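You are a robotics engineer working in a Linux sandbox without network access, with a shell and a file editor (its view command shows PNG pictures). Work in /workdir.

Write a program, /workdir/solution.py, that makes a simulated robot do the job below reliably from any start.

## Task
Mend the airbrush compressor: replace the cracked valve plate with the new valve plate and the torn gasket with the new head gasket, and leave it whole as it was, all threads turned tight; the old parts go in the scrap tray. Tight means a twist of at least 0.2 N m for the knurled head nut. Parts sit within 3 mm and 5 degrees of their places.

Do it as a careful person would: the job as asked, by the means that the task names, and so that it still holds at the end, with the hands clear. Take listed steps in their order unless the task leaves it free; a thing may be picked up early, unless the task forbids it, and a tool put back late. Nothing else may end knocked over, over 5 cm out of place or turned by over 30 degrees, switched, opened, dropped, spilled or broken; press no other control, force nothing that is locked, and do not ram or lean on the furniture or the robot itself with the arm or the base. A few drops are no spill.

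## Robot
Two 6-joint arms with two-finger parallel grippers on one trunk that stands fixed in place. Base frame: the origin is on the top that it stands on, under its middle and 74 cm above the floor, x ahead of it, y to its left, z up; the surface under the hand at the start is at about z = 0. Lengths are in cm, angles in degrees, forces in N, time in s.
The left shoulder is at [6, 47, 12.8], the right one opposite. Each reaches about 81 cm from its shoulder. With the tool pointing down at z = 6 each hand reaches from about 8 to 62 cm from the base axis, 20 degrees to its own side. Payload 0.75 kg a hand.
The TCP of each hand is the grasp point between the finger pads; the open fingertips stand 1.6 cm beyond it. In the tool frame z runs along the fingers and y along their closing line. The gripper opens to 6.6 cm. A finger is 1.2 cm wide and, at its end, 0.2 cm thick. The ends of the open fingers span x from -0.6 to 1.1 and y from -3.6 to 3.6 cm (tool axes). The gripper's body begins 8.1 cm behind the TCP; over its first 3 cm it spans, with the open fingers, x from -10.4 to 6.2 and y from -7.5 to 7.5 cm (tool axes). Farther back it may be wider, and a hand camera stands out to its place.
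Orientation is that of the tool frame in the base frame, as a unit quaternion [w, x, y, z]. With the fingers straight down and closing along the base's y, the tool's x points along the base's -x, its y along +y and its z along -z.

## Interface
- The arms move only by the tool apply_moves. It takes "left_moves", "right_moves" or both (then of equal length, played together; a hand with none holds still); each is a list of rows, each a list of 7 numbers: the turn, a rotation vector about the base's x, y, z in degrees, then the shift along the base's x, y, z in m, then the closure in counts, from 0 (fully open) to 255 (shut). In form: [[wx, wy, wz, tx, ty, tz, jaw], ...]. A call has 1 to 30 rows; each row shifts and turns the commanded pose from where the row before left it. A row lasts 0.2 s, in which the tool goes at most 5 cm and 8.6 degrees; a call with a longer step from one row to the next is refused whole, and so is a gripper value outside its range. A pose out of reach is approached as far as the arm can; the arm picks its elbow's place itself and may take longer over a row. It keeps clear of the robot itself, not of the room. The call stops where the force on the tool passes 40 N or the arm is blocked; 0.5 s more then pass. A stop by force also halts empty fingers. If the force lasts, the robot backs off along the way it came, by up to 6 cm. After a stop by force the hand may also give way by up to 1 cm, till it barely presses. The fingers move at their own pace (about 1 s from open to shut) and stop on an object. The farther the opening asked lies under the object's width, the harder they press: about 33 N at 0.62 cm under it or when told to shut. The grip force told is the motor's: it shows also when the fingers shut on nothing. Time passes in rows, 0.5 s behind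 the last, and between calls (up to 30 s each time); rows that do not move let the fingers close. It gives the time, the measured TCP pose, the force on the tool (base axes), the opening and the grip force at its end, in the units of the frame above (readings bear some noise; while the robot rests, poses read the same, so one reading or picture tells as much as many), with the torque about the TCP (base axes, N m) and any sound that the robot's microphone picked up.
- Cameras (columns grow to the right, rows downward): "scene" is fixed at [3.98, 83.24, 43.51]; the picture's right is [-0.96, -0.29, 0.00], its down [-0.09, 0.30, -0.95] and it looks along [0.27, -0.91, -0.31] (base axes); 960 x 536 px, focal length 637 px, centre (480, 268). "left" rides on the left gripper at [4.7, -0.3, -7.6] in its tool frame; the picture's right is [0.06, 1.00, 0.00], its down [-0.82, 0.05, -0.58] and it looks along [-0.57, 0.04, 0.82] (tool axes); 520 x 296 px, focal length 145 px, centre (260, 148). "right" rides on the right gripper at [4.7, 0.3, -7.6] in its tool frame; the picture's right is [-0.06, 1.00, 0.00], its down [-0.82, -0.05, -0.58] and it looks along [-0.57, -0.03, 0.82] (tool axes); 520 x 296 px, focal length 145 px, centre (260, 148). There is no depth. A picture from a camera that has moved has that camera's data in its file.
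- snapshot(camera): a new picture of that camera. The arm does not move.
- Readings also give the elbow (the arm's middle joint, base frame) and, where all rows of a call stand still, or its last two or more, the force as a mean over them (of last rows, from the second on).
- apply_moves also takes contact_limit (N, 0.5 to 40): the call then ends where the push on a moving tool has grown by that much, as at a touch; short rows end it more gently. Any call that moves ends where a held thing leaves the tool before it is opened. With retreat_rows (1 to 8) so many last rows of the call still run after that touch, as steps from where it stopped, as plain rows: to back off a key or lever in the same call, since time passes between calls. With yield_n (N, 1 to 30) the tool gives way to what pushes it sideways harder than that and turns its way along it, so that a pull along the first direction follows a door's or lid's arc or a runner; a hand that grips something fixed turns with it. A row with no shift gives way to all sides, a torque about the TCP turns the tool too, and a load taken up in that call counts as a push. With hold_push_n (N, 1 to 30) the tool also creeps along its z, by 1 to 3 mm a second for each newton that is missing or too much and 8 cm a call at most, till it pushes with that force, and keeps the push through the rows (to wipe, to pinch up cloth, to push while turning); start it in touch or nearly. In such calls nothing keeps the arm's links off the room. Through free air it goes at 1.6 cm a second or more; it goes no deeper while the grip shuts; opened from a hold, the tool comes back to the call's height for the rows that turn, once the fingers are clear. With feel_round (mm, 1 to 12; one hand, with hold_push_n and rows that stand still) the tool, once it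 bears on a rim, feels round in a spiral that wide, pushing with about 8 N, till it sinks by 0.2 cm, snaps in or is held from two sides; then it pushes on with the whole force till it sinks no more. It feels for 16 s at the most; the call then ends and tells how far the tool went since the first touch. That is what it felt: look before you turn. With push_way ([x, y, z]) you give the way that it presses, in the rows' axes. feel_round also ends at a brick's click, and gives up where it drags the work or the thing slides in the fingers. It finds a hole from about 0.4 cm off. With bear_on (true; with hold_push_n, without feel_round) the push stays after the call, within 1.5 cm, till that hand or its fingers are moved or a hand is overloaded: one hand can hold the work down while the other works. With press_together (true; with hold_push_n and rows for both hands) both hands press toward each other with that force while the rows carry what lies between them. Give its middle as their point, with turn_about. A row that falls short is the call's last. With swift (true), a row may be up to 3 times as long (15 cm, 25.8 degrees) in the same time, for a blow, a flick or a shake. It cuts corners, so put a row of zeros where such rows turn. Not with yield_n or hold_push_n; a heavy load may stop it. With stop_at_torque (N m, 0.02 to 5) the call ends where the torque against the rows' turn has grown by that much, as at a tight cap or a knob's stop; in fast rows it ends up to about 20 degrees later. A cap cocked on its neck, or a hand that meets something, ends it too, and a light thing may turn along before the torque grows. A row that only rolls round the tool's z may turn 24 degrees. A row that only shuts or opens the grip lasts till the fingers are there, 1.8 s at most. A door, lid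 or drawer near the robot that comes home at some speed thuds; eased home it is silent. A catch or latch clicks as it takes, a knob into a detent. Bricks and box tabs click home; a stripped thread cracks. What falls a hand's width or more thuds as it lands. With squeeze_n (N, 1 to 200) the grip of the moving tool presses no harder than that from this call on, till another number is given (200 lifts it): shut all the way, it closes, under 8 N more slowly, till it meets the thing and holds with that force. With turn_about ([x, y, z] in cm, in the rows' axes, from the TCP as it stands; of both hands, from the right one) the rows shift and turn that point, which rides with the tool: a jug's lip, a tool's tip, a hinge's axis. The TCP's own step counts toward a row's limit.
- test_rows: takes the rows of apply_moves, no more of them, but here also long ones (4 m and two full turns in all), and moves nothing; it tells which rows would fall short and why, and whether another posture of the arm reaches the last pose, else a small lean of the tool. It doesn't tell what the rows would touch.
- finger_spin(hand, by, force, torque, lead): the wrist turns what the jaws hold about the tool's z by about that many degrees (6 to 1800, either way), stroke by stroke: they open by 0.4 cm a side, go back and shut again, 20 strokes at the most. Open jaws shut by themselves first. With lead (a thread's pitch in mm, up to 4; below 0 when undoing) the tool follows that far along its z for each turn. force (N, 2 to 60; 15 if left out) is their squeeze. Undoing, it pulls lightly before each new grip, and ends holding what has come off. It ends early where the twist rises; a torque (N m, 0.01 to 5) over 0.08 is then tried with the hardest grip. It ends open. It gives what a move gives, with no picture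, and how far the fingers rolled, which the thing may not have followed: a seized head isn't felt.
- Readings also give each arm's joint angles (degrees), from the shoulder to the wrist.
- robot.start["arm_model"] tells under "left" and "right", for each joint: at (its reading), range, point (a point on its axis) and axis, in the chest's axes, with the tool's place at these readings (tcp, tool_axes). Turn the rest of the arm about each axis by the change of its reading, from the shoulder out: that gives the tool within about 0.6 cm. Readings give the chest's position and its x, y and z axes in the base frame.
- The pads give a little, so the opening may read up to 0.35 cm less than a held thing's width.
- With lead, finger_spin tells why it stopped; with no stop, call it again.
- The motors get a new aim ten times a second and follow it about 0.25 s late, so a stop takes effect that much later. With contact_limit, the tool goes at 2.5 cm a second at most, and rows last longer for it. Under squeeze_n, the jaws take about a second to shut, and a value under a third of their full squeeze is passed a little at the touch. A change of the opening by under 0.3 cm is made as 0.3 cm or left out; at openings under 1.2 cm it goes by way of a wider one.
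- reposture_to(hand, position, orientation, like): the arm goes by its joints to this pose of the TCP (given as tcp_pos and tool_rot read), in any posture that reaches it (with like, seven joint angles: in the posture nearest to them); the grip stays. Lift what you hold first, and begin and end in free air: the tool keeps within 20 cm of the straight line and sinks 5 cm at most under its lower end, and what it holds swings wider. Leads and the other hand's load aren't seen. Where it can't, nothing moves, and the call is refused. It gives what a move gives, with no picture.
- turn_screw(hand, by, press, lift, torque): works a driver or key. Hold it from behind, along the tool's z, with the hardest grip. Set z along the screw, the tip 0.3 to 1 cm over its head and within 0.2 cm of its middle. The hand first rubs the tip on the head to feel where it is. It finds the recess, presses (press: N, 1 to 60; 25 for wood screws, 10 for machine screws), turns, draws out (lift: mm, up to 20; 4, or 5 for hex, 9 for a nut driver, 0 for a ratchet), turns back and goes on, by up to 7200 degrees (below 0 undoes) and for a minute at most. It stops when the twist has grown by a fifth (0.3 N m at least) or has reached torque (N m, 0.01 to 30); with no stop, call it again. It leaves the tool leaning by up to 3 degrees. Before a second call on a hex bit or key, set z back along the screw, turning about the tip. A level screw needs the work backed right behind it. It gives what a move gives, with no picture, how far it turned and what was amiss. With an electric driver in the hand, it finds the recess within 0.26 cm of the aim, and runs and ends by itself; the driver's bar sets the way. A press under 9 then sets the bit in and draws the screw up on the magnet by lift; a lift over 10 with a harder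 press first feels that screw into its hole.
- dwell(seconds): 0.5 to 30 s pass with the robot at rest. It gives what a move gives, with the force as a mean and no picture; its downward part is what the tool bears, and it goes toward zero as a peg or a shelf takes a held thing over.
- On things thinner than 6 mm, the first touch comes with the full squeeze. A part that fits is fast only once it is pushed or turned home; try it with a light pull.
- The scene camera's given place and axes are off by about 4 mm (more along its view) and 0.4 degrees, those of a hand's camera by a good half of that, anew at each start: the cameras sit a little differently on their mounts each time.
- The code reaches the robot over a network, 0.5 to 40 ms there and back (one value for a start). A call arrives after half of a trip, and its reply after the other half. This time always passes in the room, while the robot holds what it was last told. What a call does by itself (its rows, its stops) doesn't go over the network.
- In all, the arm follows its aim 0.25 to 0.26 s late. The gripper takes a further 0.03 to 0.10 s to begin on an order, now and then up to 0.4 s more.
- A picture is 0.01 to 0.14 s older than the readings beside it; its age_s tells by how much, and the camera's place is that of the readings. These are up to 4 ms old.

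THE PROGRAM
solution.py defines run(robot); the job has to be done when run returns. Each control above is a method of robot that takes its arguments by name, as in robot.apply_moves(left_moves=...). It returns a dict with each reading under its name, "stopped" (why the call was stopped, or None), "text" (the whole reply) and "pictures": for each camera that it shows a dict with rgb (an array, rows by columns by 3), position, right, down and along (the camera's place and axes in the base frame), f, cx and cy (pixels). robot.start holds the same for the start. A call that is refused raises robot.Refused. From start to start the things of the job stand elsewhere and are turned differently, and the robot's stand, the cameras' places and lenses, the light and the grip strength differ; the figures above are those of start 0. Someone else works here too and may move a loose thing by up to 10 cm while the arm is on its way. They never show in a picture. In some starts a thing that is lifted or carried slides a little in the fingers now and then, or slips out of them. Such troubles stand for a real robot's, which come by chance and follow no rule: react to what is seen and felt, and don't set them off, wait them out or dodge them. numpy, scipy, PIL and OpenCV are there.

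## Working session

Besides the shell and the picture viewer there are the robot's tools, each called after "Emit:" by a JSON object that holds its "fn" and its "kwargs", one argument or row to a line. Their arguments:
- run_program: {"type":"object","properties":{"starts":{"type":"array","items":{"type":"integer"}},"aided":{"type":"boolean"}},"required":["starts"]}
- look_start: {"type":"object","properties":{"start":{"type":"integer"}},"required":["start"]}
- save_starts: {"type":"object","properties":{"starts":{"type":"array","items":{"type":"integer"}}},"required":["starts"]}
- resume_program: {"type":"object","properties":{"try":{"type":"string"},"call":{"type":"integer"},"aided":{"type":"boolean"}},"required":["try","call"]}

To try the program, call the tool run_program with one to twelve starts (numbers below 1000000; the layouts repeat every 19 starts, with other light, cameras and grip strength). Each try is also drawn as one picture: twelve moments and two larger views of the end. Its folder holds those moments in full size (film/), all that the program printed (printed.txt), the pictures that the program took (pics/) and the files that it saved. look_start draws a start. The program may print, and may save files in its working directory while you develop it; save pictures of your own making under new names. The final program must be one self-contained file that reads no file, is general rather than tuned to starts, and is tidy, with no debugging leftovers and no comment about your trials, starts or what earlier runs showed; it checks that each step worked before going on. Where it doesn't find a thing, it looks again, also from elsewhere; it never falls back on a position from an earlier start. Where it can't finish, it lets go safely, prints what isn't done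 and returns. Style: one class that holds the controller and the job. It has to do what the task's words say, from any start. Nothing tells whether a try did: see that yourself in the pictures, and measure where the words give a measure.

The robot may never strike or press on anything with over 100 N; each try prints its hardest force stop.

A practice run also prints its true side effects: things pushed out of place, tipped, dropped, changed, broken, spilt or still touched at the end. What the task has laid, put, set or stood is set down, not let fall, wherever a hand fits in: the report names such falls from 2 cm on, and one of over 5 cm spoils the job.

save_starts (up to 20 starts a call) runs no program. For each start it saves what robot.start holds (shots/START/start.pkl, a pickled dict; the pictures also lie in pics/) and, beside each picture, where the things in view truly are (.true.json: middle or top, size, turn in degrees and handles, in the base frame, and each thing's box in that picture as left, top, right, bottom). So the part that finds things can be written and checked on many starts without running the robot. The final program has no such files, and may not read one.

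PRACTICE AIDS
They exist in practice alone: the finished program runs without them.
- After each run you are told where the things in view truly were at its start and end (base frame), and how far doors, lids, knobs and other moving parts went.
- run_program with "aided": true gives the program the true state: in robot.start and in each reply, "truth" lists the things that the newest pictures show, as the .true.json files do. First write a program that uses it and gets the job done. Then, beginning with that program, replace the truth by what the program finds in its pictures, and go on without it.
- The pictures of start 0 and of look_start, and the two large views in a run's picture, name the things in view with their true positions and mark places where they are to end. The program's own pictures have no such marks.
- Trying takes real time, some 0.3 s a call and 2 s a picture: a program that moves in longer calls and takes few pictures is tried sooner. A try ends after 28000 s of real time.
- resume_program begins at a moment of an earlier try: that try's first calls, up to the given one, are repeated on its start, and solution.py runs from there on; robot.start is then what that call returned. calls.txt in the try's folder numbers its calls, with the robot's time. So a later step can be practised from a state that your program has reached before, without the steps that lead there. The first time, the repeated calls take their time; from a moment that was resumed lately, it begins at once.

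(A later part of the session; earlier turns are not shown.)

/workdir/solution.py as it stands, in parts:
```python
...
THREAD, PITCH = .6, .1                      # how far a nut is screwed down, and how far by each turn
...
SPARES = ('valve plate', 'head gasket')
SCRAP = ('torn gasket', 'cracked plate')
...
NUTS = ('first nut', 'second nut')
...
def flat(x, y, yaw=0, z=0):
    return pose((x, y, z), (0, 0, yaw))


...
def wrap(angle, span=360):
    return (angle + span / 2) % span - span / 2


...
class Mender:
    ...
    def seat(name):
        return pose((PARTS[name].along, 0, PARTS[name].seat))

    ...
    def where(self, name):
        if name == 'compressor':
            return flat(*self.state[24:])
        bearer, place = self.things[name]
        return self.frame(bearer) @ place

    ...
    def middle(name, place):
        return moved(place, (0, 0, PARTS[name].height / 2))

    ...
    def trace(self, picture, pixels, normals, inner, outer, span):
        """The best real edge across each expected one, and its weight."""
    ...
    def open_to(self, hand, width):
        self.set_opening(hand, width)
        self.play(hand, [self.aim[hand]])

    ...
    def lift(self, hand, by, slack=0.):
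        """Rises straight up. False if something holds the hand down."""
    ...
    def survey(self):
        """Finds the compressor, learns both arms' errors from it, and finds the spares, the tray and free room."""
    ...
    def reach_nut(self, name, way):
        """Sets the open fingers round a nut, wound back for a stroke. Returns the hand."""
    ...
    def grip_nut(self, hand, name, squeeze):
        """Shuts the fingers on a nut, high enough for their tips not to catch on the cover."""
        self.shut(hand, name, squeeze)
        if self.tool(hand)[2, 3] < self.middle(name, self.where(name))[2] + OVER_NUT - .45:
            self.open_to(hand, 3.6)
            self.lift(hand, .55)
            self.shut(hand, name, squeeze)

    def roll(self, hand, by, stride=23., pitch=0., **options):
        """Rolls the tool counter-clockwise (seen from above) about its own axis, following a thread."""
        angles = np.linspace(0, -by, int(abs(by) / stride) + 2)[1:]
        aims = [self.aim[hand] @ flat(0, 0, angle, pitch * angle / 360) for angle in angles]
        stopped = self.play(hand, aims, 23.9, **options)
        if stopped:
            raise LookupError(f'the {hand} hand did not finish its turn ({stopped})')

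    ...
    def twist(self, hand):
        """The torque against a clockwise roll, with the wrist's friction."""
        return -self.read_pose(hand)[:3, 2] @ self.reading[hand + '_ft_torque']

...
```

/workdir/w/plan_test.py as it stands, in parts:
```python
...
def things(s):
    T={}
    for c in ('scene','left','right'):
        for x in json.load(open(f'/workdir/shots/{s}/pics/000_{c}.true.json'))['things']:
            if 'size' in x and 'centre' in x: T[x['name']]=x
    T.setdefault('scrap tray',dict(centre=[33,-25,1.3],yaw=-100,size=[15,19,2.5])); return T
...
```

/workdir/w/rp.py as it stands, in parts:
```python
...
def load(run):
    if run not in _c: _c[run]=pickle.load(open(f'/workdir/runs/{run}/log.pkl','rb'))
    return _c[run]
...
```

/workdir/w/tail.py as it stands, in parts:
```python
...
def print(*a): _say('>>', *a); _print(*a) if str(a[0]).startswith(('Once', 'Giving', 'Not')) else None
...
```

View /workdir/m.png

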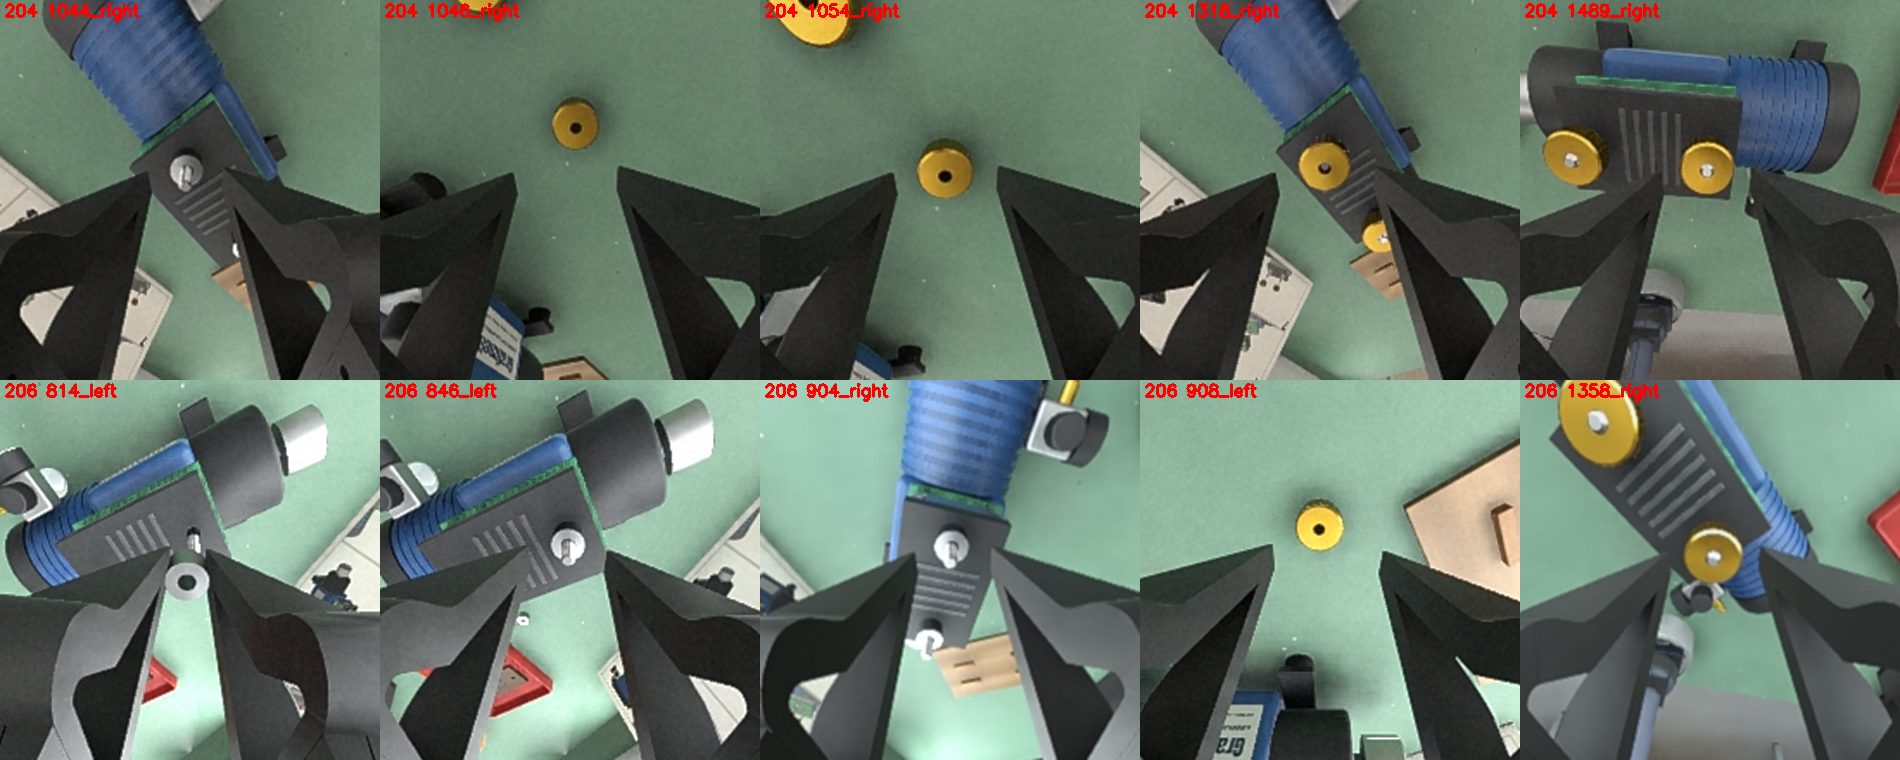

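Emit:
{"fn": "save_starts", "kwargs": {
  "starts": [213,205]
}}

```text
shots/213: start.pkl, pics/000_scene.true.json, pics/000_right.true.json, pics/000_left.true.json
shots/205: start.pkl, pics/000_scene.true.json, pics/000_right.true.json, pics/000_left.true.json
```

```bash
cd /workdir; cp solution.py w/final_033.py; cmp solution.py runs/033_start213/solution.py && echo same; tail -1 runs/033_start213/calls.txt; tail -1 runs/033_start205/calls.txt
```

```text
same
1566 1727.1 s reposture_to
1461 1637.3 s reposture_to
```

```bash
cd /workdir; cat > w/probe.py <<'E'
"""probe.py START: builds a temporary solution.py that twists both nuts of a finished compressor."""
import sys, pickle, numpy as np
st = pickle.load(open(f'/workdir/shots/{sys.argv[1]}/start.pkl', 'rb'))
def plain(v):
    if isinstance(v, dict): return {k: plain(x) for k, x in v.items()}
    return np.asarray(v).tolist()
src = open('/workdir/w/final_033.py').read() + f'''

MODEL = {plain(st['arm_model'])!r}
class Probe(Mender):
    def yaw(s, hand, name):
        truth = s.robot.snapshot(camera=hand)['truth']
        c = s.middle(name, s.where(name))
        t = min((t for t in truth if 'nut' in t['name']), key=lambda t: norm(np.array(t['centre']) - c))
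        k = [t for t in truth if t['name'] == 'airbrush compressor'][0]
        return round(float(wrap(t['yaw'] - k['yaw'])), 1), k['yaw']
    def hunt(s, name, *a):
        if name == 'compressor': super().hunt(name, *a)
    def search(s, pictures, name, *a):
        return super().search(pictures, name, *a) if name == 'compressor' else True
    def test(s, name, way):
        hand, idle = s.reach_nut(name, way), []
        before = s.yaw(hand, name)
        for _ in range(5):
            s.roll(hand, 1.5 * way); idle.append(s.twist(hand))
        friction = np.median(idle)
        s.grip_nut(hand, name, 200)
        out = []
        for _ in range(30):
            s.roll(hand, 1.5 * way, 9, PITCH, squeeze_n=200)
            v = -way * (s.twist(hand) - friction); out.append('%.2f' % v)
            if way < 0 and v > .23: break
        s.open_to(hand, 3.6); s.lift(hand, 2.5)
        print(name, 'tighten' if way < 0 else 'undo', 'friction %.2f' % friction, 'nut/compressor yaw', before, '->', s.yaw(hand, name), *out)
def run(robot):
    robot.start.setdefault('arm_model', MODEL)
    m = Probe(robot)
    for old, new in zip(SCRAP[::-1], SPARES):
        del m.things[old]; m.things[new] = ('compressor', m.seat(new))
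    m.things['scrap tray'] = ('table', flat(30, -90))
    m.survey()
    for way in (-1, 1):
        for name in NUTS: m.test(name, way)
'''
open('/workdir/solution.py', 'w').write(src); compile(src, 's', 'exec')
E
python3 w/probe.py 213; python3 - <<'E'
import pickle
st=pickle.load(open('/workdir/shots/213/start.pkl','rb')); print(st.keys()); print(st['arm_model']['left'])
E
```

```text
dict_keys(['stopped', 'text', 'time', 'left_tcp_pos', 'left_tool_rot', 'left_wrist_force', 'left_ft_torque', 'left_grip_width', 'left_finger_force', 'left_joint angles', 'left_elbow', 'right_tcp_pos', 'right_tool_rot', 'right_wrist_force', 'right_ft_torque', 'right_grip_width', 'right_finger_force', 'right_joint angles', 'right_elbow', 'chest position', 'chest axes', 'pictures', 'arm_model'])
{'at': [0.35, -18.06, 0.01, 86.96, -0.16, 112.03, 0.18], 'range': [[-175.0, 175.0], [-104.0, 70.0], [0.0, 0.0], [2.0, 178.0], [-175.0, 175.0], [-105.0, 126.0], [-175.0, 175.0]], 'point': [[6.0, 47.0, -4.8], [6.0, 47.0, 0.0], [6.0, 47.0, 0.0], [2.36, 47.02, 30.37], [21.02, 46.91, 37.57], [30.35, 46.85, 41.17], [30.18, 46.88, 30.7]], 'axis': [[0.0, 0.0, -1.0], [0.006, 1.0, 0.0], [0.0, 0.0, 0.0], [0.006, 1.0, 0.0], [-0.933, 0.0056, -0.3599], [0.005, 1.0, 0.0027], [0.0163, -0.0027, 0.9999]], 'slides': [False, False, False, False, False, False, False], 'tcp': [30.03, 46.91, 21.2], 'tool_axes': [[-0.9999, 0.001, 0.0155], [0.0011, 1.0, 0.0027], [-0.0155, 0.0027, -0.9999]]}
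```

Emit:
{"fn": "resume_program", "kwargs": {
  "try": "033_start213",
  "call": 1566,
  "aided": true
}}

```text
start 213: the program ran to its end; ended at 1931 s after 208 calls; force stops 0; side effects: none; picture: runs/035_start213/film.png
truly, at the start (base frame, cm): airbrush compressor middle [37.6, -6.1, 9.5], turned -96.0 degrees; valve plate middle [28.2, 21.4, 2.0], turned -103.0 degrees; head gasket middle [37.5, 19.3, 1.9], turned -103.0 degrees; cylinder head middle [39.1, -6.3, 14.2], turned -96.0 degrees; head cover middle [39.1, -6.3, 15.9], turned -96.0 degrees; spacer sleeve middle [39.4, -3.2, 16.9], turned -96.0 degrees; knurled head nut middle [39.4, -3.2, 18.1], turned -96.0 degrees; knurled head nut middle [38.7, -9.4, 18.1], turned -96.0 degrees; cracked valve plate middle [39.1, -6.3, 12.2], turned -96.0 degrees; torn gasket middle [39.1, -6.3, 12.8], turned -96.0 degrees; scrap tray inside top [29.7, -32.2, 0.4], turned -94.0 degrees; scrap tray middle [29.7, -32.2, 1.3], turned -94.0 degrees; spares board middle [32.9, 20.4, 0.8], turned -103.0 degrees; compressor leaflet middle [62.1, -4.2, 13.3], turned -89.0 degrees
truly, at the end (base frame, cm): airbrush compressor middle [37.0, -6.2, 9.5], turned -94.0 degrees; valve plate middle [38.4, -6.4, 12.2], turned -94.0 degrees; head gasket middle [38.4, -6.4, 12.8], turned -94.0 degrees; cylinder head middle [38.5, -6.3, 14.2], turned -94.0 degrees; head cover middle [38.4, -6.4, 15.9], turned -94.0 degrees; spacer sleeve middle [38.3, -9.5, 16.9], turned -62.0 degrees; knurled head nut middle [38.7, -3.2, 18.1], turned -77.0 degrees; knurled head nut middle [38.3, -9.4, 18.1], turned -126.0 degrees; cracked valve plate middle [25.9, -31.7, 0.8], turned 87.0 degrees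; torn gasket middle [32.9, -32.5, 0.7], turned 86.0 degrees; scrap tray inside top [29.7, -32.2, 0.4], turned -94.0 degrees; compressor leaflet middle [62.1, -4.2, 13.3], turned -89.0 degrees; scrap tray middle [29.7, -32.2, 1.3], turned -94.0 degrees; spares board middle [32.7, 20.6, 0.8], turned -102.0 degrees
first nut tighten friction 0.07 nut/compressor yaw (-21.0, -94.0) -> (-22.0, -94.0) 0.34
second nut tighten friction 0.07 nut/compressor yaw (-75.0, -94.0) -> (-76.0, -94.0) 0.34
first nut undo friction -0.06 nut/compressor yaw (-22.0, -94.0) -> (17.0, -94.0) 0.10 0.08 0.17 0.23 0.22 0.18 0.22 0.17 0.21 0.14 0.14 0.11 0.11 0.08 0.10 0.10 0.09 0.08 0.07 0.02 0.01 0.05 0.01 0.05 0.03 0.03 -0.01 0.05 -0.00 0.04
second nut undo friction -0.05 nut/compressor yaw (-76.0, -94.0) -> (-32.0, -94.0) 0.27 0.34 0.38 0.28 0.28 0.29 0.24 0.26 0.22 0.22 0.23 0.18 0.17 0.15 0.12 0.15 0.13 0.14 0.15 0.12 0.13 0.09 0.09 0.11 0.12 0.08 0.09 0.11 0.06 0.07
```

```bash
cd /workdir; python3 - <<'E'
s=open('w/probe.py').read()
a=s.index('    def test('); b=s.index('def run(robot):\n    robot.start')
s=s[:a]+'''    def test(s, name, way):
        hand, idle = s.reach_nut(name, 1), []
        home = s.yaw(hand, name)[0]
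        s.roll(hand, 60)
        for sign in (-1, 1):
            v = []
            for _ in range(6):
                s.roll(hand, 1.5 * sign); v.append(s.twist(hand))
            idle.append(np.median(v[1:]))
        s.grip_nut(hand, name, 200)
        out = []
        for _ in range(30):
            s.roll(hand, 5, 9, PITCH, squeeze_n=200)
            v = idle[1] - s.twist(hand); y = wrap(s.yaw(hand, name)[0] - home); out.append('%.0f:%.2f' % (y, v))
            if y > 60: break
        print(name, 'friction %.2f %.2f' % tuple(idle), 'undo', *out); out = []
        for _ in range(45):
            s.roll(hand, -3, 9, PITCH, squeeze_n=200)
            v = s.twist(hand) - idle[0]; y, k = s.yaw(hand, name); y = wrap(y - home); out.append('%.0f:%.2f' % (y, v))
            if y < -4 or v > .45: break
        print(name, 'tighten', *out, 'compressor', k)
        s.open_to(hand, 3.6); s.lift(hand, 2.5)
'''+s[b:].replace('for way in (-1, 1):','for way in (1,):')
open('w/probe.py','w').write(s)
E
python3 w/probe.py 213; grep -h "stroke" runs/032_start*/trace.txt | awk 'NF>25' | tail -12 | cut -c1-420 | awk '{printf "%s ", $2; for(i=NF-21;i<=NF;i++){split($i,a,"/"); printf "%s ", a[1]}; print ""}'
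```

```text
1401 0.09 0.12 0.10 0.12 0.12 0.12 0.09 0.10 0.11 0.10 0.09 0.12 0.13 0.11 0.14 0.09 0.12 0.10 0.09 0.11 0.12 0.11 
1163 0.09 0.08 0.10 0.10 0.12 0.12 0.10 0.11 0.10 0.10 0.19 0.11 0.18 0.19 0.17 0.12 0.15 0.16 0.14 0.15 0.14 0.14 
1366 0.11 0.14 0.11 0.13 0.16 0.13 0.14 0.12 0.11 0.16 0.12 0.10 0.12 0.11 0.13 0.10 0.11 0.10 0.13 0.10 0.07 0.12 
1383 -7.55 18.94] friction 0.08 wound 2242 0.10 0.18 0.21 0.21 0.22 0.23 0.22 0.27 0.29 0.26 0.31 0.34 0.34 0.35 0.39 0.44 
1118 0.09 0.12 0.09 0.11 0.10 0.14 0.13 0.12 0.13 0.13 0.13 0.12 0.12 0.10 0.13 0.08 0.13 0.12 0.15 0.09 0.11 0.14 
1357 0.10 0.12 0.10 0.12 0.10 0.11 0.15 0.11 0.12 0.11 0.10 0.12 0.14 0.12 0.10 0.13 0.12 0.14 0.08 0.12 0.10 0.11 
1374 -1.64 18.96] friction 0.08 wound 2256 0.12 0.07 0.12 0.16 0.18 0.24 0.24 0.30 0.32 0.32 0.35 0.37 0.37 0.35 0.43 0.47 
1180 0.11 0.11 0.09 0.09 0.10 0.10 0.11 0.09 0.11 0.09 0.10 0.08 0.11 0.11 0.12 0.11 0.09 0.08 0.13 0.08 0.10 0.08 
1388 0.10 0.12 0.12 0.12 0.08 0.08 0.09 0.11 0.09 0.09 0.15 0.09 0.10 0.12 0.10 0.12 0.09 0.07 0.12 0.08 0.08 0.06 
1432 0.06 0.13 0.08 0.10 0.10 0.08 0.09 0.09 0.11 0.09 0.12 0.03 0.09 0.08 0.10 0.07 0.13 0.13 0.21 0.24 0.24 0.25 
1216 0.13 0.09 0.08 0.08 0.07 0.10 0.11 0.11 0.08 0.12 0.13 0.09 0.12 0.11 0.10 0.11 0.16 0.10 0.10 0.10 0.09 0.11 
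1425 0.11 0.12 0.11 0.09 0.08 0.08 0.07 0.06 0.10 0.07 0.11 0.09 0.04 0.08 0.05 0.13 0.12 0.09 0.07 0.10 0.07 0.10 
```

Emit:
{"fn": "resume_program", "kwargs": {
  "try": "033_start213",
  "call": 1566,
  "aided": true
}}

```text
start 213: the program ran to its end; ended at 1898 s after 252 calls; force stops 0; side effects: none; picture: runs/036_start213/film.png
truly, at the start (base frame, cm): airbrush compressor middle [37.6, -6.1, 9.5], turned -96.0 degrees; valve plate middle [28.2, 21.4, 2.0], turned -103.0 degrees; head gasket middle [37.5, 19.3, 1.9], turned -103.0 degrees; cylinder head middle [39.1, -6.3, 14.2], turned -96.0 degrees; head cover middle [39.1, -6.3, 15.9], turned -96.0 degrees; spacer sleeve middle [39.4, -3.2, 16.9], turned -96.0 degrees; knurled head nut middle [39.4, -3.2, 18.1], turned -96.0 degrees; knurled head nut middle [38.7, -9.4, 18.1], turned -96.0 degrees; cracked valve plate middle [39.1, -6.3, 12.2], turned -96.0 degrees; torn gasket middle [39.1, -6.3, 12.8], turned -96.0 degrees; scrap tray inside top [29.7, -32.2, 0.4], turned -94.0 degrees; scrap tray middle [29.7, -32.2, 1.3], turned -94.0 degrees; spares board middle [32.9, 20.4, 0.8], turned -103.0 degrees; compressor leaflet middle [62.1, -4.2, 13.3], turned -89.0 degrees
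truly, at the end (base frame, cm): airbrush compressor middle [37.0, -6.2, 9.5], turned -94.0 degrees; valve plate middle [38.4, -6.4, 12.2], turned -94.0 degrees; head gasket middle [38.4, -6.4, 12.8], turned -94.0 degrees; cylinder head middle [38.5, -6.3, 14.2], turned -94.0 degrees; head cover middle [38.4, -6.4, 15.9], turned -94.0 degrees; spacer sleeve middle [38.3, -9.5, 16.9], turned -63.0 degrees; knurled head nut middle [38.7, -3.2, 18.1], turned -120.0 degrees; knurled head nut middle [38.3, -9.4, 18.1], turned -175.0 degrees; cracked valve plate middle [25.9, -31.7, 0.8], turned 87.0 degrees; torn gasket middle [32.9, -32.5, 0.7], turned 86.0 degrees; scrap tray inside top [29.7, -32.2, 0.4], turned -94.0 degrees; compressor leaflet middle [62.1, -4.2, 13.3], turned -89.0 degrees; scrap tray middle [29.7, -32.2, 1.3], turned -94.0 degrees; spares board middle [32.7, 20.6, 0.8], turned -102.0 degrees
first nut friction 0.05 -0.07 undo 4:0.18 9:0.14 14:0.08 19:0.07 24:0.03 29:0.06 34:0.06 39:0.06 44:0.07 49:0.01 54:0.06 59:0.04 64:0.03
first nut tighten 62:0.06 59:0.04 56:0.02 53:0.01 50:0.03 47:0.06 44:0.04 41:0.05 38:0.05 35:0.03 33:0.08 29:0.06 27:0.06 24:0.08 20:0.04 18:0.05 15:0.09 12:0.12 9:0.13 6:0.19 3:0.25 1:0.23 -2:0.28 -3:0.33 -5:0.43 compressor -94.0
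second nut friction 0.09 -0.05 undo 4:0.30 10:0.19 15:0.14 20:0.14 25:0.12 33:0.06 38:0.05 44:0.03 49:0.06 54:0.05 59:0.06 64:0.05
second nut tighten 62:0.03 60:-0.01 57:-0.01 54:-0.01 51:-0.01 48:0.02 45:0.03 42:0.02 39:0.02 36:-0.06 33:0.05 30:-0.01 27:0.00 24:0.05 21:0.05 18:0.06 15:0.13 12:0.14 9:0.21 6:0.19 4:0.25 1:0.32 -1:0.37 -4:0.37 -6:0.45 compressor -94.0
```

```bash
cd /workdir; cp w/final_033.py solution.py; cat > w/tq.py <<'E'
import sys, glob, re, numpy as np
for d in sorted(glob.glob('/workdir/runs/'+sys.argv[1])):
    L=open(d+'/trace.txt').read().split('\n'); cur=[]; 
    for l in L:
        if l.startswith('STEP'): cur=[]
        if l.startswith('  stroke'):
            cur.append(([float(x.split('/')[0]) for x in l.split() if '/' in x], float(re.search(r'friction (\S+)',l)[1]), float(re.search(r'wound (\S+)',l)[1])))
        if l.startswith('>> Done: screw'):
            s=sum((c[0] for c in cur[-2:]),[]); 
            print(d[-7:], l.split()[4], 'fr %.2f wound %d last stroke n=%d'%(cur[-1][1],cur[-1][2],len(cur[-1][0])), 'base %.2f |'%np.median(s[-45:-22]), ' '.join('%d'%round(100*x) for x in s[-26:]))
E
python3 w/tq.py '032_*'
```

```text
tart108 first fr 0.08 wound 2163 last stroke n=65 base 0.17 | 17 12 17 18 15 17 19 20 15 19 18 16 23 26 27 25 29 25 30 28 34 34 37 36 39 43
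tart108 second fr 0.08 wound 2217 last stroke n=5 base 0.10 | 12 13 14 9 12 11 9 8 9 11 10 11 13 15 20 23 25 27 30 30 33 39 42 37 43 44
start61 first fr 0.08 wound 2182 last stroke n=60 base 0.11 | 12 11 14 9 12 11 15 13 16 16 20 20 20 23 23 24 26 25 28 27 32 33 37 36 41 41
start61 second fr 0.08 wound 2350 last stroke n=31 base 0.09 | 10 9 10 11 9 10 10 9 8 9 5 11 11 10 12 16 23 29 28 27 31 31 36 38 40 44
start70 first fr 0.08 wound 2193 last stroke n=64 base 0.14 | 12 15 17 13 15 15 17 19 22 24 19 21 20 26 27 26 27 30 34 36 33 37 39 35 38 42
start70 second fr 0.08 wound 2433 last stroke n=47 base 0.11 | 9 13 13 12 12 16 11 10 12 11 12 12 17 23 22 20 22 25 27 26 28 34 36 33 41 41
start76 first fr 0.08 wound 2244 last stroke n=20 base 0.12 | 15 12 12 15 16 16 11 19 19 20 22 23 21 25 26 26 25 28 29 33 33 33 37 36 43 45
start76 second fr 0.08 wound 2226 last stroke n=11 base 0.12 | 13 10 15 12 13 11 11 13 10 14 13 12 13 14 14 23 20 26 28 29 29 32 40 37 40 41
start77 first fr 0.08 wound 2226 last stroke n=11 base 0.10 | 14 8 8 11 13 10 9 10 12 11 15 15 16 17 24 23 29 32 28 29 33 36 41 38 40 39
start77 second fr 0.08 wound 2226 last stroke n=11 base 0.11 | 10 13 6 12 12 12 13 9 11 14 8 11 18 13 19 22 20 27 27 32 28 33 38 38 40 43
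start80 first fr 0.08 wound 2163 last stroke n=56 base 0.10 | 11 12 13 10 9 18 9 13 13 14 17 16 19 21 21 25 30 26 29 25 29 28 33 36 38 38
start80 second fr 0.08 wound 2226 last stroke n=11 base 0.09 | 8 8 11 8 11 9 10 9 13 11 8 12 8 12 18 22 25 21 30 24 32 31 35 34 39 39
start82 first fr 0.09 wound 2188 last stroke n=58 base 0.11 | 10 7 14 6 14 8 11 14 16 16 16 19 15 21 17 26 26 32 31 29 35 32 36 33 42 47
start82 second fr 0.10 wound 2244 last stroke n=14 base 0.11 | 11 12 11 13 6 12 16 10 9 14 12 14 12 19 22 18 26 28 28 33 31 37 35 38 44 45
start85 first fr 0.08 wound 2212 last stroke n=2 base 0.10 | 13 8 11 6 12 8 13 13 15 15 15 20 17 17 28 31 28 32 28 31 38 37 35 41 45 47
start85 second fr 0.09 wound 2180 last stroke n=58 base 0.11 | 9 11 12 11 9 12 11 15 7 13 11 14 22 24 23 23 23 27 31 31 36 35 41 38 43 45
start89 first fr 0.08 wound 2178 last stroke n=63 base 0.14 | 8 15 17 18 14 17 16 12 15 17 20 22 25 26 22 27 27 24 29 29 32 33 33 32 37 40
start89 second fr 0.08 wound 2242 last stroke n=16 base 0.11 | 12 10 10 13 13 8 12 14 10 12 10 18 21 21 22 23 22 27 29 26 31 34 34 35 39 44
start92 first fr 0.08 wound 2223 last stroke n=9 base 0.12 | 11 12 11 15 13 14 15 10 11 13 8 15 15 17 20 24 24 26 30 27 27 35 35 38 38 40
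start92 second fr 0.08 wound 2256 last stroke n=16 base 0.11 | 8 9 8 13 11 14 9 10 10 9 12 7 12 16 18 24 24 30 32 32 35 37 37 35 43 47
start94 first fr 0.08 wound 2178 last stroke n=60 base 0.10 | 10 8 11 14 12 14 13 16 17 22 20 23 20 23 22 26 23 31 26 33 31 34 33 38 40 41
start94 second fr 0.08 wound 2418 last stroke n=43 base 0.10 | 10 10 8 9 9 11 9 12 3 9 8 10 7 13 13 21 24 24 25 24 32 35 35 37 43 43
start99 first fr 0.08 wound 2187 last stroke n=57 base 0.10 | 10 10 10 9 11 10 10 12 11 15 11 17 10 13 14 25 27 31 29 27 28 32 38 36 37 44
start99 second fr 0.08 wound 2158 last stroke n=53 base 0.09 | 8 5 13 12 9 7 10 7 10 9 11 11 12 16 22 21 20 26 24 28 28 28 31 35 41 39
```

```bash
cd /workdir; python3 - <<'E'
import glob,re,pickle,numpy as np
for d in sorted(glob.glob('/workdir/runs/0*')):
    try: L=open(d+'/trace.txt').read().split('\n')
    except: continue
    for l in L:
        if l.startswith('  stroke'):
            try: s=[float(x.split('/')[0]) for x in l.split() if '/' in x]
            except: continue
            if sum(x>.3 for x in s)>11 or (s and max(s)>.5): print(d[-14:], l.split()[1], ' '.join('%d'%round(100*x) for x in s[-44:]))
E
grep -n "TIGHT" w/core_0*.py w/*.py | grep "TIGHT =" | sort -u | head; ls w
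```

```text
ns/023_start13 1157 15 15 12 13 15 18 20 20 18 21 13 17 17 22 29 40 51
w/core.py:28:TIGHT = .33                                 # N m that the nuts are given, beyond the wrist's friction
w/core_019.py:24:TIGHT = .4                                  # N m that the nuts are given
w/core_021.py:26:TIGHT = .31                                 # N m that the nuts are given, beyond the wrist's friction
w/core_024.py:28:TIGHT = .33                                 # N m that the nuts are given, beyond the wrist's friction
w/core_024b.py:28:TIGHT = .33                                 # N m that the nuts are given, beyond the wrist's friction
w/core_025.py:27:TIGHT = .33                                 # N m that the nuts are given, beyond the wrist's friction
w/core_030.py:27:TIGHT = .33                                 # N m that the nuts are given, beyond the wrist's friction
w/core_032.py:28:TIGHT = .33                                 # N m that the nuts are given, beyond the wrist's friction
w/final_033.py:28:TIGHT = .33                                 # N m that the nuts are given, beyond the wrist's friction
bench.py
bench_before.txt
calls.py
core.py
core_019.py
core_021.py
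core_024.py
core_024b.py
core_025.py
core_030.py
core_032.py
dp.py
dq.py
dr.py
drop.py
dt.py
fg.pkl
fg.py
fg2.py
fg3.py
final_033.py
fl.py
fs.py
ft.py
gs.py
jt.py
lag.py
last.py
mk.py
off.py
plan_test.py
probe.py
rp.py
t1.py
t2.py
t3.py
t4.py
t5.py
t6.py
t7.py
t8.py
tail.py
tp.py
tq.py
v1.py
v2.py
v3.py
v4.py
v5.py
v6.py
v7.py
zs.py
```

```bash
cd /workdir; ls runs | tr '\n' ' '; for r in runs/01[5-9]* runs/02[0-3]*; do [ -f $r/trace.txt ] && grep -H -E "stroke|tight" $r/trace.txt | grep -E "0\.(3[3-9]|4[0-9]|5[0-9])[/ ]" | tail -3 | cut -c1-30,31-700 | awk '{printf "%s %s ", $1,$3; for(i=(NF>34?NF-30:4);i<=NF;i++){split($i,a,"/"); printf "%s ", a[1]}; print ""}'; done | head -50
```

```text
002_start0 003_start0 004_start0 005_start0 006_start0 007_start0 008_start0 009_start1 009_start2 009_start3 009_start5 010_start0 011_start0 012_start0 013_start0 014_start0 014_start3 014_start8 014_start9 015_start3 015_start9 016_start3 017_start0 017_start13 018_start0 018_start13 018_start9 019_start0 019_start13 019_start15 019_start4 019_start7 019_start9 020_start0 020_start1 020_start14 020_start15 020_start18 020_start4 020_start7 020_start9 021_start10 021_start11 021_start13 021_start2 021_start3 021_start5 021_start6 021_start8 022_start0 022_start12 022_start14 022_start16 022_start17 022_start3 022_start5 022_start9 023_start10 023_start11 023_start12 023_start13 023_start16 023_start17 023_start26 023_start3 024_start20 024_start21 024_start23 024_start24 024_start27 024_start28 024_start30 024_start32 024_start34 024_start37 025_start40 025_start41 025_start42 025_start43 025_start45 025_start47 026_start41 027_start41 028_start45 029_start42 030_start57 030_start58 030_start59 030_start60 030_start61 030_start62 030_start63 030_start64 030_start65 030_start70 030_start72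 030_start75 031_start70 032_start108 032_start61 032_start70 032_start76 032_start77 032_start80 032_start82 032_start85 032_start89 032_start92 032_start94 032_start99 033_start200 033_start201 033_start202 033_start203 033_start204 033_start205 033_start206 033_start207 033_start208 033_start209 033_start210 033_start213 035_start213 036_start213 runs/021_start10/trace.txt:>> 0.08 [0. 0.32 0.35 0.4 0.42] 
runs/021_start11/trace.txt:>> 0.08872699547533941 [0. 0.36 0.36 0.38 0.39 0.39 0.44 0.49] 
runs/021_start11/trace.txt:>> 0.08008433556762633 0.31 0.36 0.34 0.38 0.26 0.21 0.27 0.17 0.11 0.11 0.12 0.16 0.17 0.2 0.27 0.31 0.29 0.36 0.41 0.39 0.29 0.4 0.35 0.19 0.17 0.06 0.07 0.11 0.17 0.19 0.23 
runs/021_start11/trace.txt:>> 0.12054980344886523 [0. 0.25 0.28 0.36 0.37 0.36 0.39 0.4 0.42 0.43 0.46] 
runs/021_start13/trace.txt:>> 0.08304386341162977 [0. 0.3 0.39 0.4 ] 
runs/021_start13/trace.txt:>> 0.09134508965764174 [0. 0.34 0.36 0.35 0.34 0.41 0.43] 
runs/021_start2/trace.txt:>> 0.08 [0. 0.24 0.26 0.3 0.27 0.34 0.34 0.35 0.38 0.39 0.39] 
runs/021_start2/trace.txt:>> 0.08 [0. 0.34 0.35 0.36 0.37 0.39 0.41] 
runs/021_start3/trace.txt:>> 0.08 [0. 0.32 0.3 0.29 0.31 0.37 0.36 0.4 0.38 0.4 0.44] 
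runs/021_start3/trace.txt:>> 0.08 [0. 0.28 0.3 0.31 0.35 0.37 0.4 0.42] 
runs/021_start5/trace.txt:>> 0.08085576599036197 [0. 0.28 0.28 0.31 0.32 0.32 0.38 0.35 0.37 0.43 0.41] 
runs/021_start5/trace.txt:>> 0.09256121326528464 [0. 0.41 0.41] 
runs/021_start6/trace.txt:>> 0.08 [0. 0.25 0.25 0.31 0.36 0.36 0.36 0.39 0.41] 
runs/021_start6/trace.txt:>> 0.10647777482193256 [0. 0.34 0.37 0.38 0.41 0.41 0.47 0.51] 
runs/021_start8/trace.txt:>> 0.09104064982079497 [0. 0.26 0.33 0.32 0.35 0.31 0.38 0.37 0.41 0.44] 
runs/021_start8/trace.txt:>> 0.08 [0. 0.15 0.09 0.15 0.14 0.19 0.18 0.3 0.29 0.28 0.3 0.29 0.29 0.34 0.38 0.36 0.44 0.43] 
runs/023_start10/trace.txt: 1195 0.14 0.11 0.10 0.09 0.13 0.07 0.11 0.09 0.09 0.12 0.08 0.11 0.14 0.17 0.16 0.15 0.19 0.16 0.22 0.26 0.26 0.28 0.28 0.31 0.32 0.34 0.40 0.37 0.38 0.43 0.43 
runs/023_start10/trace.txt: 1331 at [30.33 6.53 19.73] friction 0.08 wound 945 0.09 0.10 0.09 0.09 0.13 0.11 0.11 
runs/023_start10/trace.txt: 1447 at [30.26 6.53 19.21] friction 0.08 wound 2242 0.11 0.17 0.21 0.21 0.23 0.21 0.24 0.29 0.30 0.31 0.35 0.36 0.40 0.38 0.45 0.48 
runs/023_start11/trace.txt: 1197 at [28.74 -0.59 19.79] friction 0.09 wound 945 0.13 0.10 0.13 0.12 0.09 0.16 0.14 
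runs/023_start11/trace.txt: 1211 at [28.67 -0.49 19.32] friction 0.09 wound 1260 0.09 0.10 0.11 0.10 0.07 0.12 0.12 
runs/023_start11/trace.txt: 1316 at [28.76 -0.6 19.6 ] friction 0.09 wound 2241 0.14 0.14 0.21 0.22 0.25 0.25 0.25 0.28 0.30 0.31 0.33 0.32 0.37 0.45 0.42 
runs/023_start12/trace.txt: 1132 at [27.79 1.93 19.43] friction 0.08 wound 2280 0.06 0.11 0.09 0.12 0.12 0.14 0.14 0.14 0.21 0.19 0.19 0.20 0.23 0.24 0.22 0.24 0.29 0.29 0.34 0.38 0.33 0.39 0.40 
runs/023_start12/trace.txt: 1364 at [25.12 -3.61 19.35] friction 0.08 wound 2242 0.11 0.12 0.12 0.23 0.26 0.27 0.32 0.30 0.32 0.36 0.37 0.40 0.45 
runs/023_start13/trace.txt: 1157 at [38.32 -1.37 18.27] friction 0.08 wound 2006 0.15 0.15 0.12 0.13 0.15 0.18 0.20 0.20 0.18 0.21 0.13 0.17 0.17 0.22 0.29 0.40 0.51 
runs/023_start13/trace.txt: 1367 at [37.7 -7.34 18.88] friction 0.08 wound 2224 0.27 0.27 0.29 0.33 0.34 0.35 0.33 0.35 0.39 0.43 
runs/023_start16/trace.txt: 1057 at [26.84 3.14 19.34] friction 0.08 wound 2224 0.23 0.29 0.27 0.31 0.27 0.31 0.35 0.34 0.43 0.41 
runs/023_start16/trace.txt: 1278 at [23.04 -1.68 19.11] friction 0.09 wound 2241 0.15 0.15 0.20 0.20 0.23 0.23 0.26 0.24 0.27 0.30 0.34 0.33 0.34 0.42 0.42 
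runs/023_start17/trace.txt: 1202 at [27.49 0.48 19.17] friction 0.09 wound 1890 0.11 0.10 0.09 0.13 0.13 0.14 0.10 0.08 0.09 0.11 0.10 0.12 0.10 0.08 
runs/023_start17/trace.txt: 1258 0.11 0.10 0.07 0.12 0.09 0.13 0.12 0.12 0.07 0.08 0.11 0.09 0.13 0.09 0.11 0.08 0.06 0.12 0.11 0.10 0.12 0.11 0.14 0.12 0.10 0.08 0.06 0.10 0.12 0.09 0.16 
runs/023_start17/trace.txt: 1273 at [27.46 0.45 19.3 ] friction 0.09 wound 2258 0.13 0.09 0.14 0.12 0.14 0.18 0.27 0.24 0.30 0.32 0.34 0.41 0.40 0.40 
runs/023_start26/trace.txt: 1222 0.15 0.13 0.11 0.10 0.16 0.10 0.10 0.12 0.10 0.10 0.11 0.12 0.18 0.17 0.15 0.16 0.22 0.27 0.27 0.23 0.23 0.26 0.30 0.30 0.30 0.36 0.32 0.34 0.35 0.38 0.38 
runs/023_start26/trace.txt: 1488 0.08 0.07 0.09 0.13 0.13 0.11 0.11 0.12 0.11 0.11 0.12 0.08 0.12 0.10 0.10 0.12 0.13 0.14 0.17 0.25 0.24 0.26 0.29 0.32 0.32 0.37 0.40 0.35 0.38 0.43 0.44 
runs/023_start3/trace.txt: 1238 at [28.39 -0.37 20.05] friction 0.08 wound 1575 0.15 0.13 0.12 0.13 0.10 0.09 0.11 
runs/023_start3/trace.txt: 1314 0.15 0.09 0.13 0.14 0.09 0.14 0.11 0.09 0.11 0.15 0.10 0.15 0.14 0.12 0.14 0.09 0.08 0.10 0.10 0.08 0.12 0.12 0.10 0.12 0.11 0.12 0.09 0.10 0.11 0.11 0.17 
runs/023_start3/trace.txt: 1357 0.08 0.08 0.10 0.08 0.12 0.09 0.12 0.06 0.10 0.10 0.13 0.11 0.09 0.09 0.13 0.18 0.17 0.21 0.27 0.27 0.28 0.34 0.33 0.34 0.33 0.37 0.37 0.38 0.37 0.44 0.46 
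```

```bash
cd /workdir; for s in 108 89 70 61 80 99; do echo "start $s (layout $((s%19)))"; awk '/STEP 15/{f=1} /STEP 16/{f=0} f' runs/032_start$s/trace.txt | grep -E "stroke|route" | tail -3 | python3 -c "
import sys
for l in sys.stdin:
    w=l.split(); print('  ', ' '.join(x for x in w if '/' not in x)[:90], '|', ' '.join('%d'%round(100*float(x.split('/')[0])) for x in w if '/' in x))"; done; python3 - <<'E'
import pickle,numpy as np
L=pickle.load(open('/workdir/runs/032_start108/log.pkl','rb'))['log']
import re
t=open('/workdir/runs/032_start108/trace.txt').read()
t=t[t.index('STEP 15'):t.index('STEP 16')]
n=int(re.findall(r'stroke (\d+)',t)[-1])
for c in L[n-67:n:3]:
    r=c[3]; h='left' if 'left_moves' in c[2] else 'right'
    print(c[0],h,r[h+'_tcp_pos'],r[h+'_wrist_force'],r[h+'_ft_torque'],r[h+'_grip_width'],r[h+'_joint angles'][-1])
E
```

```text
start 108 (layout 13)
   stroke 1043 at [38.06 -1.32 19.15] friction 0.08 wound 1575 | 12 10 11 11 15 15 10
   stroke 1061 at [38.13 -1.28 18.87] friction 0.08 wound 1890 | 11 11 10 16 8 9 11 13 13 10 10 13 14 11
   stroke 1127 at [38.05 -1.27 19.14] friction 0.08 wound 2163 | 21 18 13 19 17 15 18 18 16 16 14 14 12 13 9 10 8 12 6 9 10 9 9 10 6 11 13 13 17 18 15 19 19 19 22 15 20 20 17 17 12 17 18 15 17 19 20 15 19 18 16 23 26 27 25 29 25 30 28 34 34 37 36 39 43
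start 89 (layout 13)
   stroke 1082 at [38.27 -1.33 19.36] friction 0.08 wound 1575 | 11 13 12 13 10 9 11
   stroke 1099 at [38.26 -1.26 18.86] friction 0.08 wound 1890 | 15 8 11 13 6 8 13 11 13 15 15 15 15 14
   stroke 1163 at [38.31 -1.38 18.76] friction 0.08 wound 2178 | 19 12 16 12 13 16 14 14 15 12 10 10 9 14 9 8 10 10 12 12 10 11 10 10 19 11 18 19 17 12 15 16 14 15 14 14 12 8 15 17 18 14 17 16 12 15 17 20 22 25 26 22 27 27 24 29 29 32 33 33 32 37 40
start 70 (layout 13)
   stroke 1074 at [38.21 -1.4 19.26] friction 0.08 wound 1575 | 10 11 14 13 10 10 12
   stroke 1092 at [38.17 -1.36 19.05] friction 0.08 wound 1890 | 12 9 12 11 12 10 12 7 8 14 8 10 11 11
   stroke 1157 at [38.16 -1.37 19.26] friction 0.08 wound 2193 | 14 15 14 18 13 13 14 10 12 14 14 14 10 14 12 12 10 10 8 11 11 10 14 8 12 17 16 17 17 17 18 17 14 14 16 14 14 12 12 15 17 13 15 15 17 19 22 24 19 21 20 26 27 26 27 30 34 36 33 37 39 35 38 42
start 61 (layout 4)
   stroke 1110 at [38.82 -3.14 19.56] friction 0.08 wound 1575 | 10 5 10 7 10 4 5
   stroke 1130 at [38.72 -3.31 19.01] friction 0.08 wound 1890 | 5 7 9 10 10 11 14 10 6 9 13 10 9 9
   stroke 1191 at [38.78 -3.14 19.2 ] friction 0.08 wound 2182 | 12 17 13 14 10 12 11 6 12 10 10 9 9 11 10 10 8 13 8 12 8 11 11 13 10 10 11 10 13 13 10 9 15 8 12 11 14 9 12 11 15 13 16 16 20 20 20 23 23 24 26 25 28 27 32 33 37 36 41 41
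start 80 (layout 4)
   stroke 1042 at [38.79 -3.14 19.1 ] friction 0.08 wound 1575 | 9 8 10 12 11 9 7
   stroke 1064 at [38.86 -3.09 18.81] friction 0.08 wound 1890 | 8 7 3 10 8 8 8 10 14 11 11 9 13 6
   stroke 1121 at [38.82 -3.19 18.65] friction 0.08 wound 2163 | 9 13 13 10 14 9 9 10 6 5 10 9 12 6 6 7 7 8 9 6 10 10 10 10 11 10 9 13 10 10 11 12 13 10 9 18 9 13 13 14 17 16 19 21 21 25 30 26 29 25 29 28 33 36 38 38
start 99 (layout 4)
   stroke 1141 at [38.95 -3.1 19.39] friction 0.08 wound 1575 | 8 6 8 11 8 7 12
   stroke 1158 at [38.84 -3.32 18.84] friction 0.08 wound 1890 | 10 10 12 10 12 8 9 6 9 6 11 11 11 15
   stroke 1216 at [38.87 -3.21 18.98] friction 0.08 wound 2187 | 10 11 11 12 12 11 8 9 7 8 8 10 8 10 13 9 8 8 7 10 11 11 8 12 13 9 12 11 10 11 16 10 10 10 9 11 10 10 12 11 15 11 17 10 13 14 25 27 31 29 27 28 32 38 36 37 44
1061 right [38.53, -1.89, 19.12] [-6.7, -7.2, -5.0] [0.04, -0.08, -0.09] 3.64 -153.2
1064 right [38.59, -1.95, 19.31] [2.5, 4.2, 5.1] [-0.63, -0.14, 0.13] 2.38 -146.9
1067 right [38.59, -1.94, 19.31] [2.3, 4.8, 6.3] [-0.75, -0.12, 0.11] 2.38 -138.0
1070 right [38.58, -1.93, 19.29] [4.2, 7.4, 8.0] [-0.72, -0.05, 0.13] 2.41 -124.5
1073 right [38.58, -1.91, 19.3] [-4.6, -6.0, -0.2] [-0.53, -0.01, 0.11] 2.41 -106.3
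1076 right [38.59, -1.9, 19.31] [1.0, 0.9, 3.0] [-0.52, 0.15, 0.11] 2.45 -88.3
1079 right [38.59, -1.87, 19.31] [1.3, 0.5, 3.8] [-0.41, 0.21, 0.08] 2.41 -70.4
1082 right [38.61, -1.86, 19.31] [1.7, 1.9, 7.5] [-0.28, 0.29, 0.1] 2.41 -52.4
1085 right [38.64, -1.86, 19.31] [6.2, 8.7, 9.4] [-0.23, 0.32, 0.11] 2.38 -34.6
1088 right [38.66, -1.9, 19.3] [3.7, 4.2, 4.5] [-0.18, -0.03, 0.1] 2.34 -16.6
1091 right [38.68, -1.91, 19.28] [-5.2, -6.1, -0.7] [-0.07, -0.35, 0.13] 2.3 1.3
1094 right [38.69, -1.93, 19.24] [4.4, 7.7, 6.8] [-0.54, -0.2, 0.14] 2.34 19.3
1097 right [38.69, -1.93, 19.24] [-5.3, -5.9, -0.4] [-0.39, -0.36, 0.16] 2.34 23.8
1100 right [38.69, -1.94, 19.23] [-0.8, 0.7, 1.4] [-0.55, -0.19, 0.15] 2.38 33.0
1103 right [38.69, -1.95, 19.22] [-4.7, -4.3, -0.1] [-0.5, -0.2, 0.07] 2.38 46.3
1106 right [38.69, -1.96, 19.2] [0.3, 0.0, -0.2] [-0.55, -0.18, 0.1] 2.41 64.3
1109 right [38.69, -1.94, 19.19] [2.2, 4.8, 4.8] [-0.61, 0.19, 0.18] 2.45 78.1
1112 right [38.68, -1.95, 19.18] [3.0, 4.9, 5.9] [-0.61, 0.17, 0.16] 2.45 87.0
1115 right [38.68, -1.95, 19.17] [-5.5, -7.3, 0.1] [-0.24, 0.11, 0.26] 2.45 100.3
1118 right [38.68, -1.95, 19.15] [3.3, 5.8, 4.3] [-0.37, 0.23, 0.29] 2.41 104.8
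1121 right [38.68, -1.96, 19.15] [-1.1, -2.0, 0.7] [-0.2, 0.15, 0.29] 2.41 109.3
1124 right [38.65, -1.97, 19.12] [-1.2, -1.8, -0.2] [-0.16, 0.14, 0.38] 2.41 113.6
1127 right [38.65, -1.97, 19.11] [-1.5, -2.0, -0.1] [-0.15, 0.2, 0.44] 2.41 117.9
```

```bash
cd /workdir; for r in runs/017* runs/018* runs/019* runs/020*; do echo $r $(grep -E "^>> .*\[0\.|Once|Giving" $r/trace.txt | tail -4 | cut -c1-330); done; grep -n "TIGHT" w/core_019.py | head -5
```

```text
runs/017_start0
runs/017_start13
runs/018_start0 >> Once more: the torn gasket is not in the tray. >> Once more: the torn gasket is not in the tray. >> Once more: the torn gasket is not in the tray. >> Giving up: the torn gasket could not be brought to its place. Not done: scrap the torn gasket, scrap the cracked plate, fit the valve plate, fit the head gasket, fit the cylinder head, fit the head cover, fit the first sleeve, fit the second sleeve, screw the first nut tight, screw the second nut tight.
runs/018_start13 >> Giving up: neither hand can bring the cracked plate to its place. Not done: scrap the cracked plate, fit the valve plate, fit the head gasket, fit the cylinder head, fit the head cover, fit the first sleeve, fit the second sleeve, screw the first nut tight, screw the second nut tight.
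runs/018_start9 >> Once more: the fingers met something beside the torn gasket. >> Once more: the fingers met something beside the torn gasket. >> Once more: the fingers met something beside the torn gasket. >> Giving up: the torn gasket could not be brought to its place. Not done: scrap the torn gasket, scrap the cracked plate, fit the valve plate, fit the head gasket, fit the cylinder head, fit the head cover, fit the first sleeve, fit the second sleeve, screw the first nut tight, screw the second nut tight.
runs/019_start0 >> Once more: something is in the way of the cracked plate. >> Once more: something is in the way of the cracked plate. >> Once more: something is in the way of the cracked plate. >> Giving up: the cracked plate could not be brought to its place. Not done: scrap the cracked plate, fit the valve plate, fit the head gasket, fit the cylinder head, fit the head cover, fit the first sleeve, fit the second sleeve, screw the first nut tight, screw the second nut tight.
runs/019_start13 >> Giving up: the valve plate could not be brought to its place. Not done: fit the valve plate, fit the head gasket, fit the cylinder head, fit the head cover, fit the first sleeve, fit the second sleeve, screw the first nut tight, screw the second nut tight.
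runs/019_start15 >> Once more: the fingers met something beside the cylinder head. >> Once more: the fingers met something beside the cylinder head. >> Giving up: neither hand can bring the torn gasket to its place. Not done: scrap the torn gasket, scrap the cracked plate, fit the valve plate, fit the head gasket, fit the cylinder head, fit the head cover, fit the first sleeve, fit the second sleeve, screw the first nut tight, screw the second nut tight.
runs/019_start4 >> Once more: the fingers did not shut on the first sleeve. >> Once more: the fingers did not shut on the first sleeve. >> Once more: the first sleeve has slipped out of the fingers. >> Giving up: neither hand can bring the first sleeve to its place. Not done: fit the first sleeve, fit the second sleeve, screw the first nut tight, screw the second nut tight.
runs/019_start7 >> stroke None -165.0 [0.05, -0.15, 0.11] 19.024952206764215 >> stroke None -164.4 [0.06, 0.02, 0.1] 18.979485049770425 >> stroke stopped in row 15 (left hand): the torque grew by the amount asked; the commanded pose is now the measured one -164.3 [0.03, -0.12, -0.09] 18.94868965863621 >> Giving up: the fingers did not shut on the first nut. Not done: screw the first nut tight, screw the second nut tight.
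runs/019_start9 >> Once more: the cylinder head has slipped out of the fingers. >> Giving up: there is no room to lay the cylinder head down. Not done: take the cylinder head off, scrap the torn gasket, scrap the cracked plate, fit the valve plate, fit the head gasket, fit the cylinder head, fit the head cover, fit the first sleeve, fit the second sleeve, screw the first nut tight, screw the second nut tigh
runs/020_start0 >> stroke None -164.4 [0.08, -0.14, 0.12] 19.592843894343915 >> stroke None -164.7 [0.21, -0.02, 0.11] 19.521614324971242 >> stroke None -164.4 [0.05, -0.2, 0.08] 19.48410393732568 >> stroke stopped in row 14 (right hand): the torque grew by the amount asked; the commanded pose is now the measured one -129.2 [0.09, 0.04, -0.11] 19.012330029584053
runs/020_start1 >> Once more: the scrap tray has moved. >> Once more: the torn gasket has slipped out of the fingers. >> Once more: the torn gasket had to be looked for. >> Giving up: neither hand can bring the torn gasket to its place.
runs/020_start14 >> stroke stopped in row 15 (right hand): the held thing left the tool; the commanded pose is now the measured one -152.2 [0.02, -0.1, -0.09] 19.171558041357635 >> Once more: the fingers did not shut on the first nut. >> Once more: the compressor has moved. >> stroke stopped in row 6 (left hand): the torque grew by the amount asked; the commanded pose is now the measured one 81.4 [0.01, -0.1, -0.16] 19.401481550741305
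runs/020_start15 >> stroke None -165.1 [0.09, 0.05, 0.1] 19.228499516200454 >> stroke None -164.7 [0.05, 0.15, 0.08] 19.215918130974032 >> stroke None -164.9 [0.1, 0.19, 0.1] 19.135753816420387 >> stroke stopped in row 15 (left hand): the torque grew by the amount asked; the commanded pose is now the measured one -164.2 [0.02, 0.04, -0.11] 18.987703109116175
runs/020_start18 >> Once more: the left arm did not arrive (stopped in row 1 (left hand): the force on the tool passed its limit at 41 N (the readings are from after the stop); the commanded pose is now the measured one). >> Once more: the left arm did not arrive (stopped in row 1 (left hand): the force on the tool passed its limit at 40 N (the readings are from after the stop); the commanded pose is now the measured one). >> Once more: the left arm did not arrive (stopped in row 20 (left hand): the force on the tool passed its limit at 47 N (the readings are from after the stop); the commanded pose is now the measured one). >> Giving up: the first nut is nowhere to be seen.
runs/020_start4 >> Once more: the scrap tray has moved. >> Once more: the scrap tray has moved. >> Once more: the scrap tray has moved. >> Once more: the scrap tray has moved.
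runs/020_start7 >> Once more: the compressor had to be looked for. >> Once more: the compressor had to be looked for. >> Once more: the compressor had to be looked for. >> Once more: the compressor had to be looked for.
runs/020_start9 >> stroke None -164.6 [0.07, 0.01, 0.15] 18.757740731207196 >> stroke None -165.0 [0.1, 0.03, 0.15] 18.84873042436344 >> stroke None -164.6 [0.14, 0.06, 0.1] 18.788434409817455 >> stroke stopped in row 15 (left hand): the torque grew by the amount asked; the commanded pose is now the measured one -161.9 [0.09, 0.09, -0.14] 18.71605543472253
24:TIGHT = .4                                  # N m that the nuts are given
1178:            if -self.reading[hand + '_ft_torque'][2] * -1 > TIGHT + .11:
```

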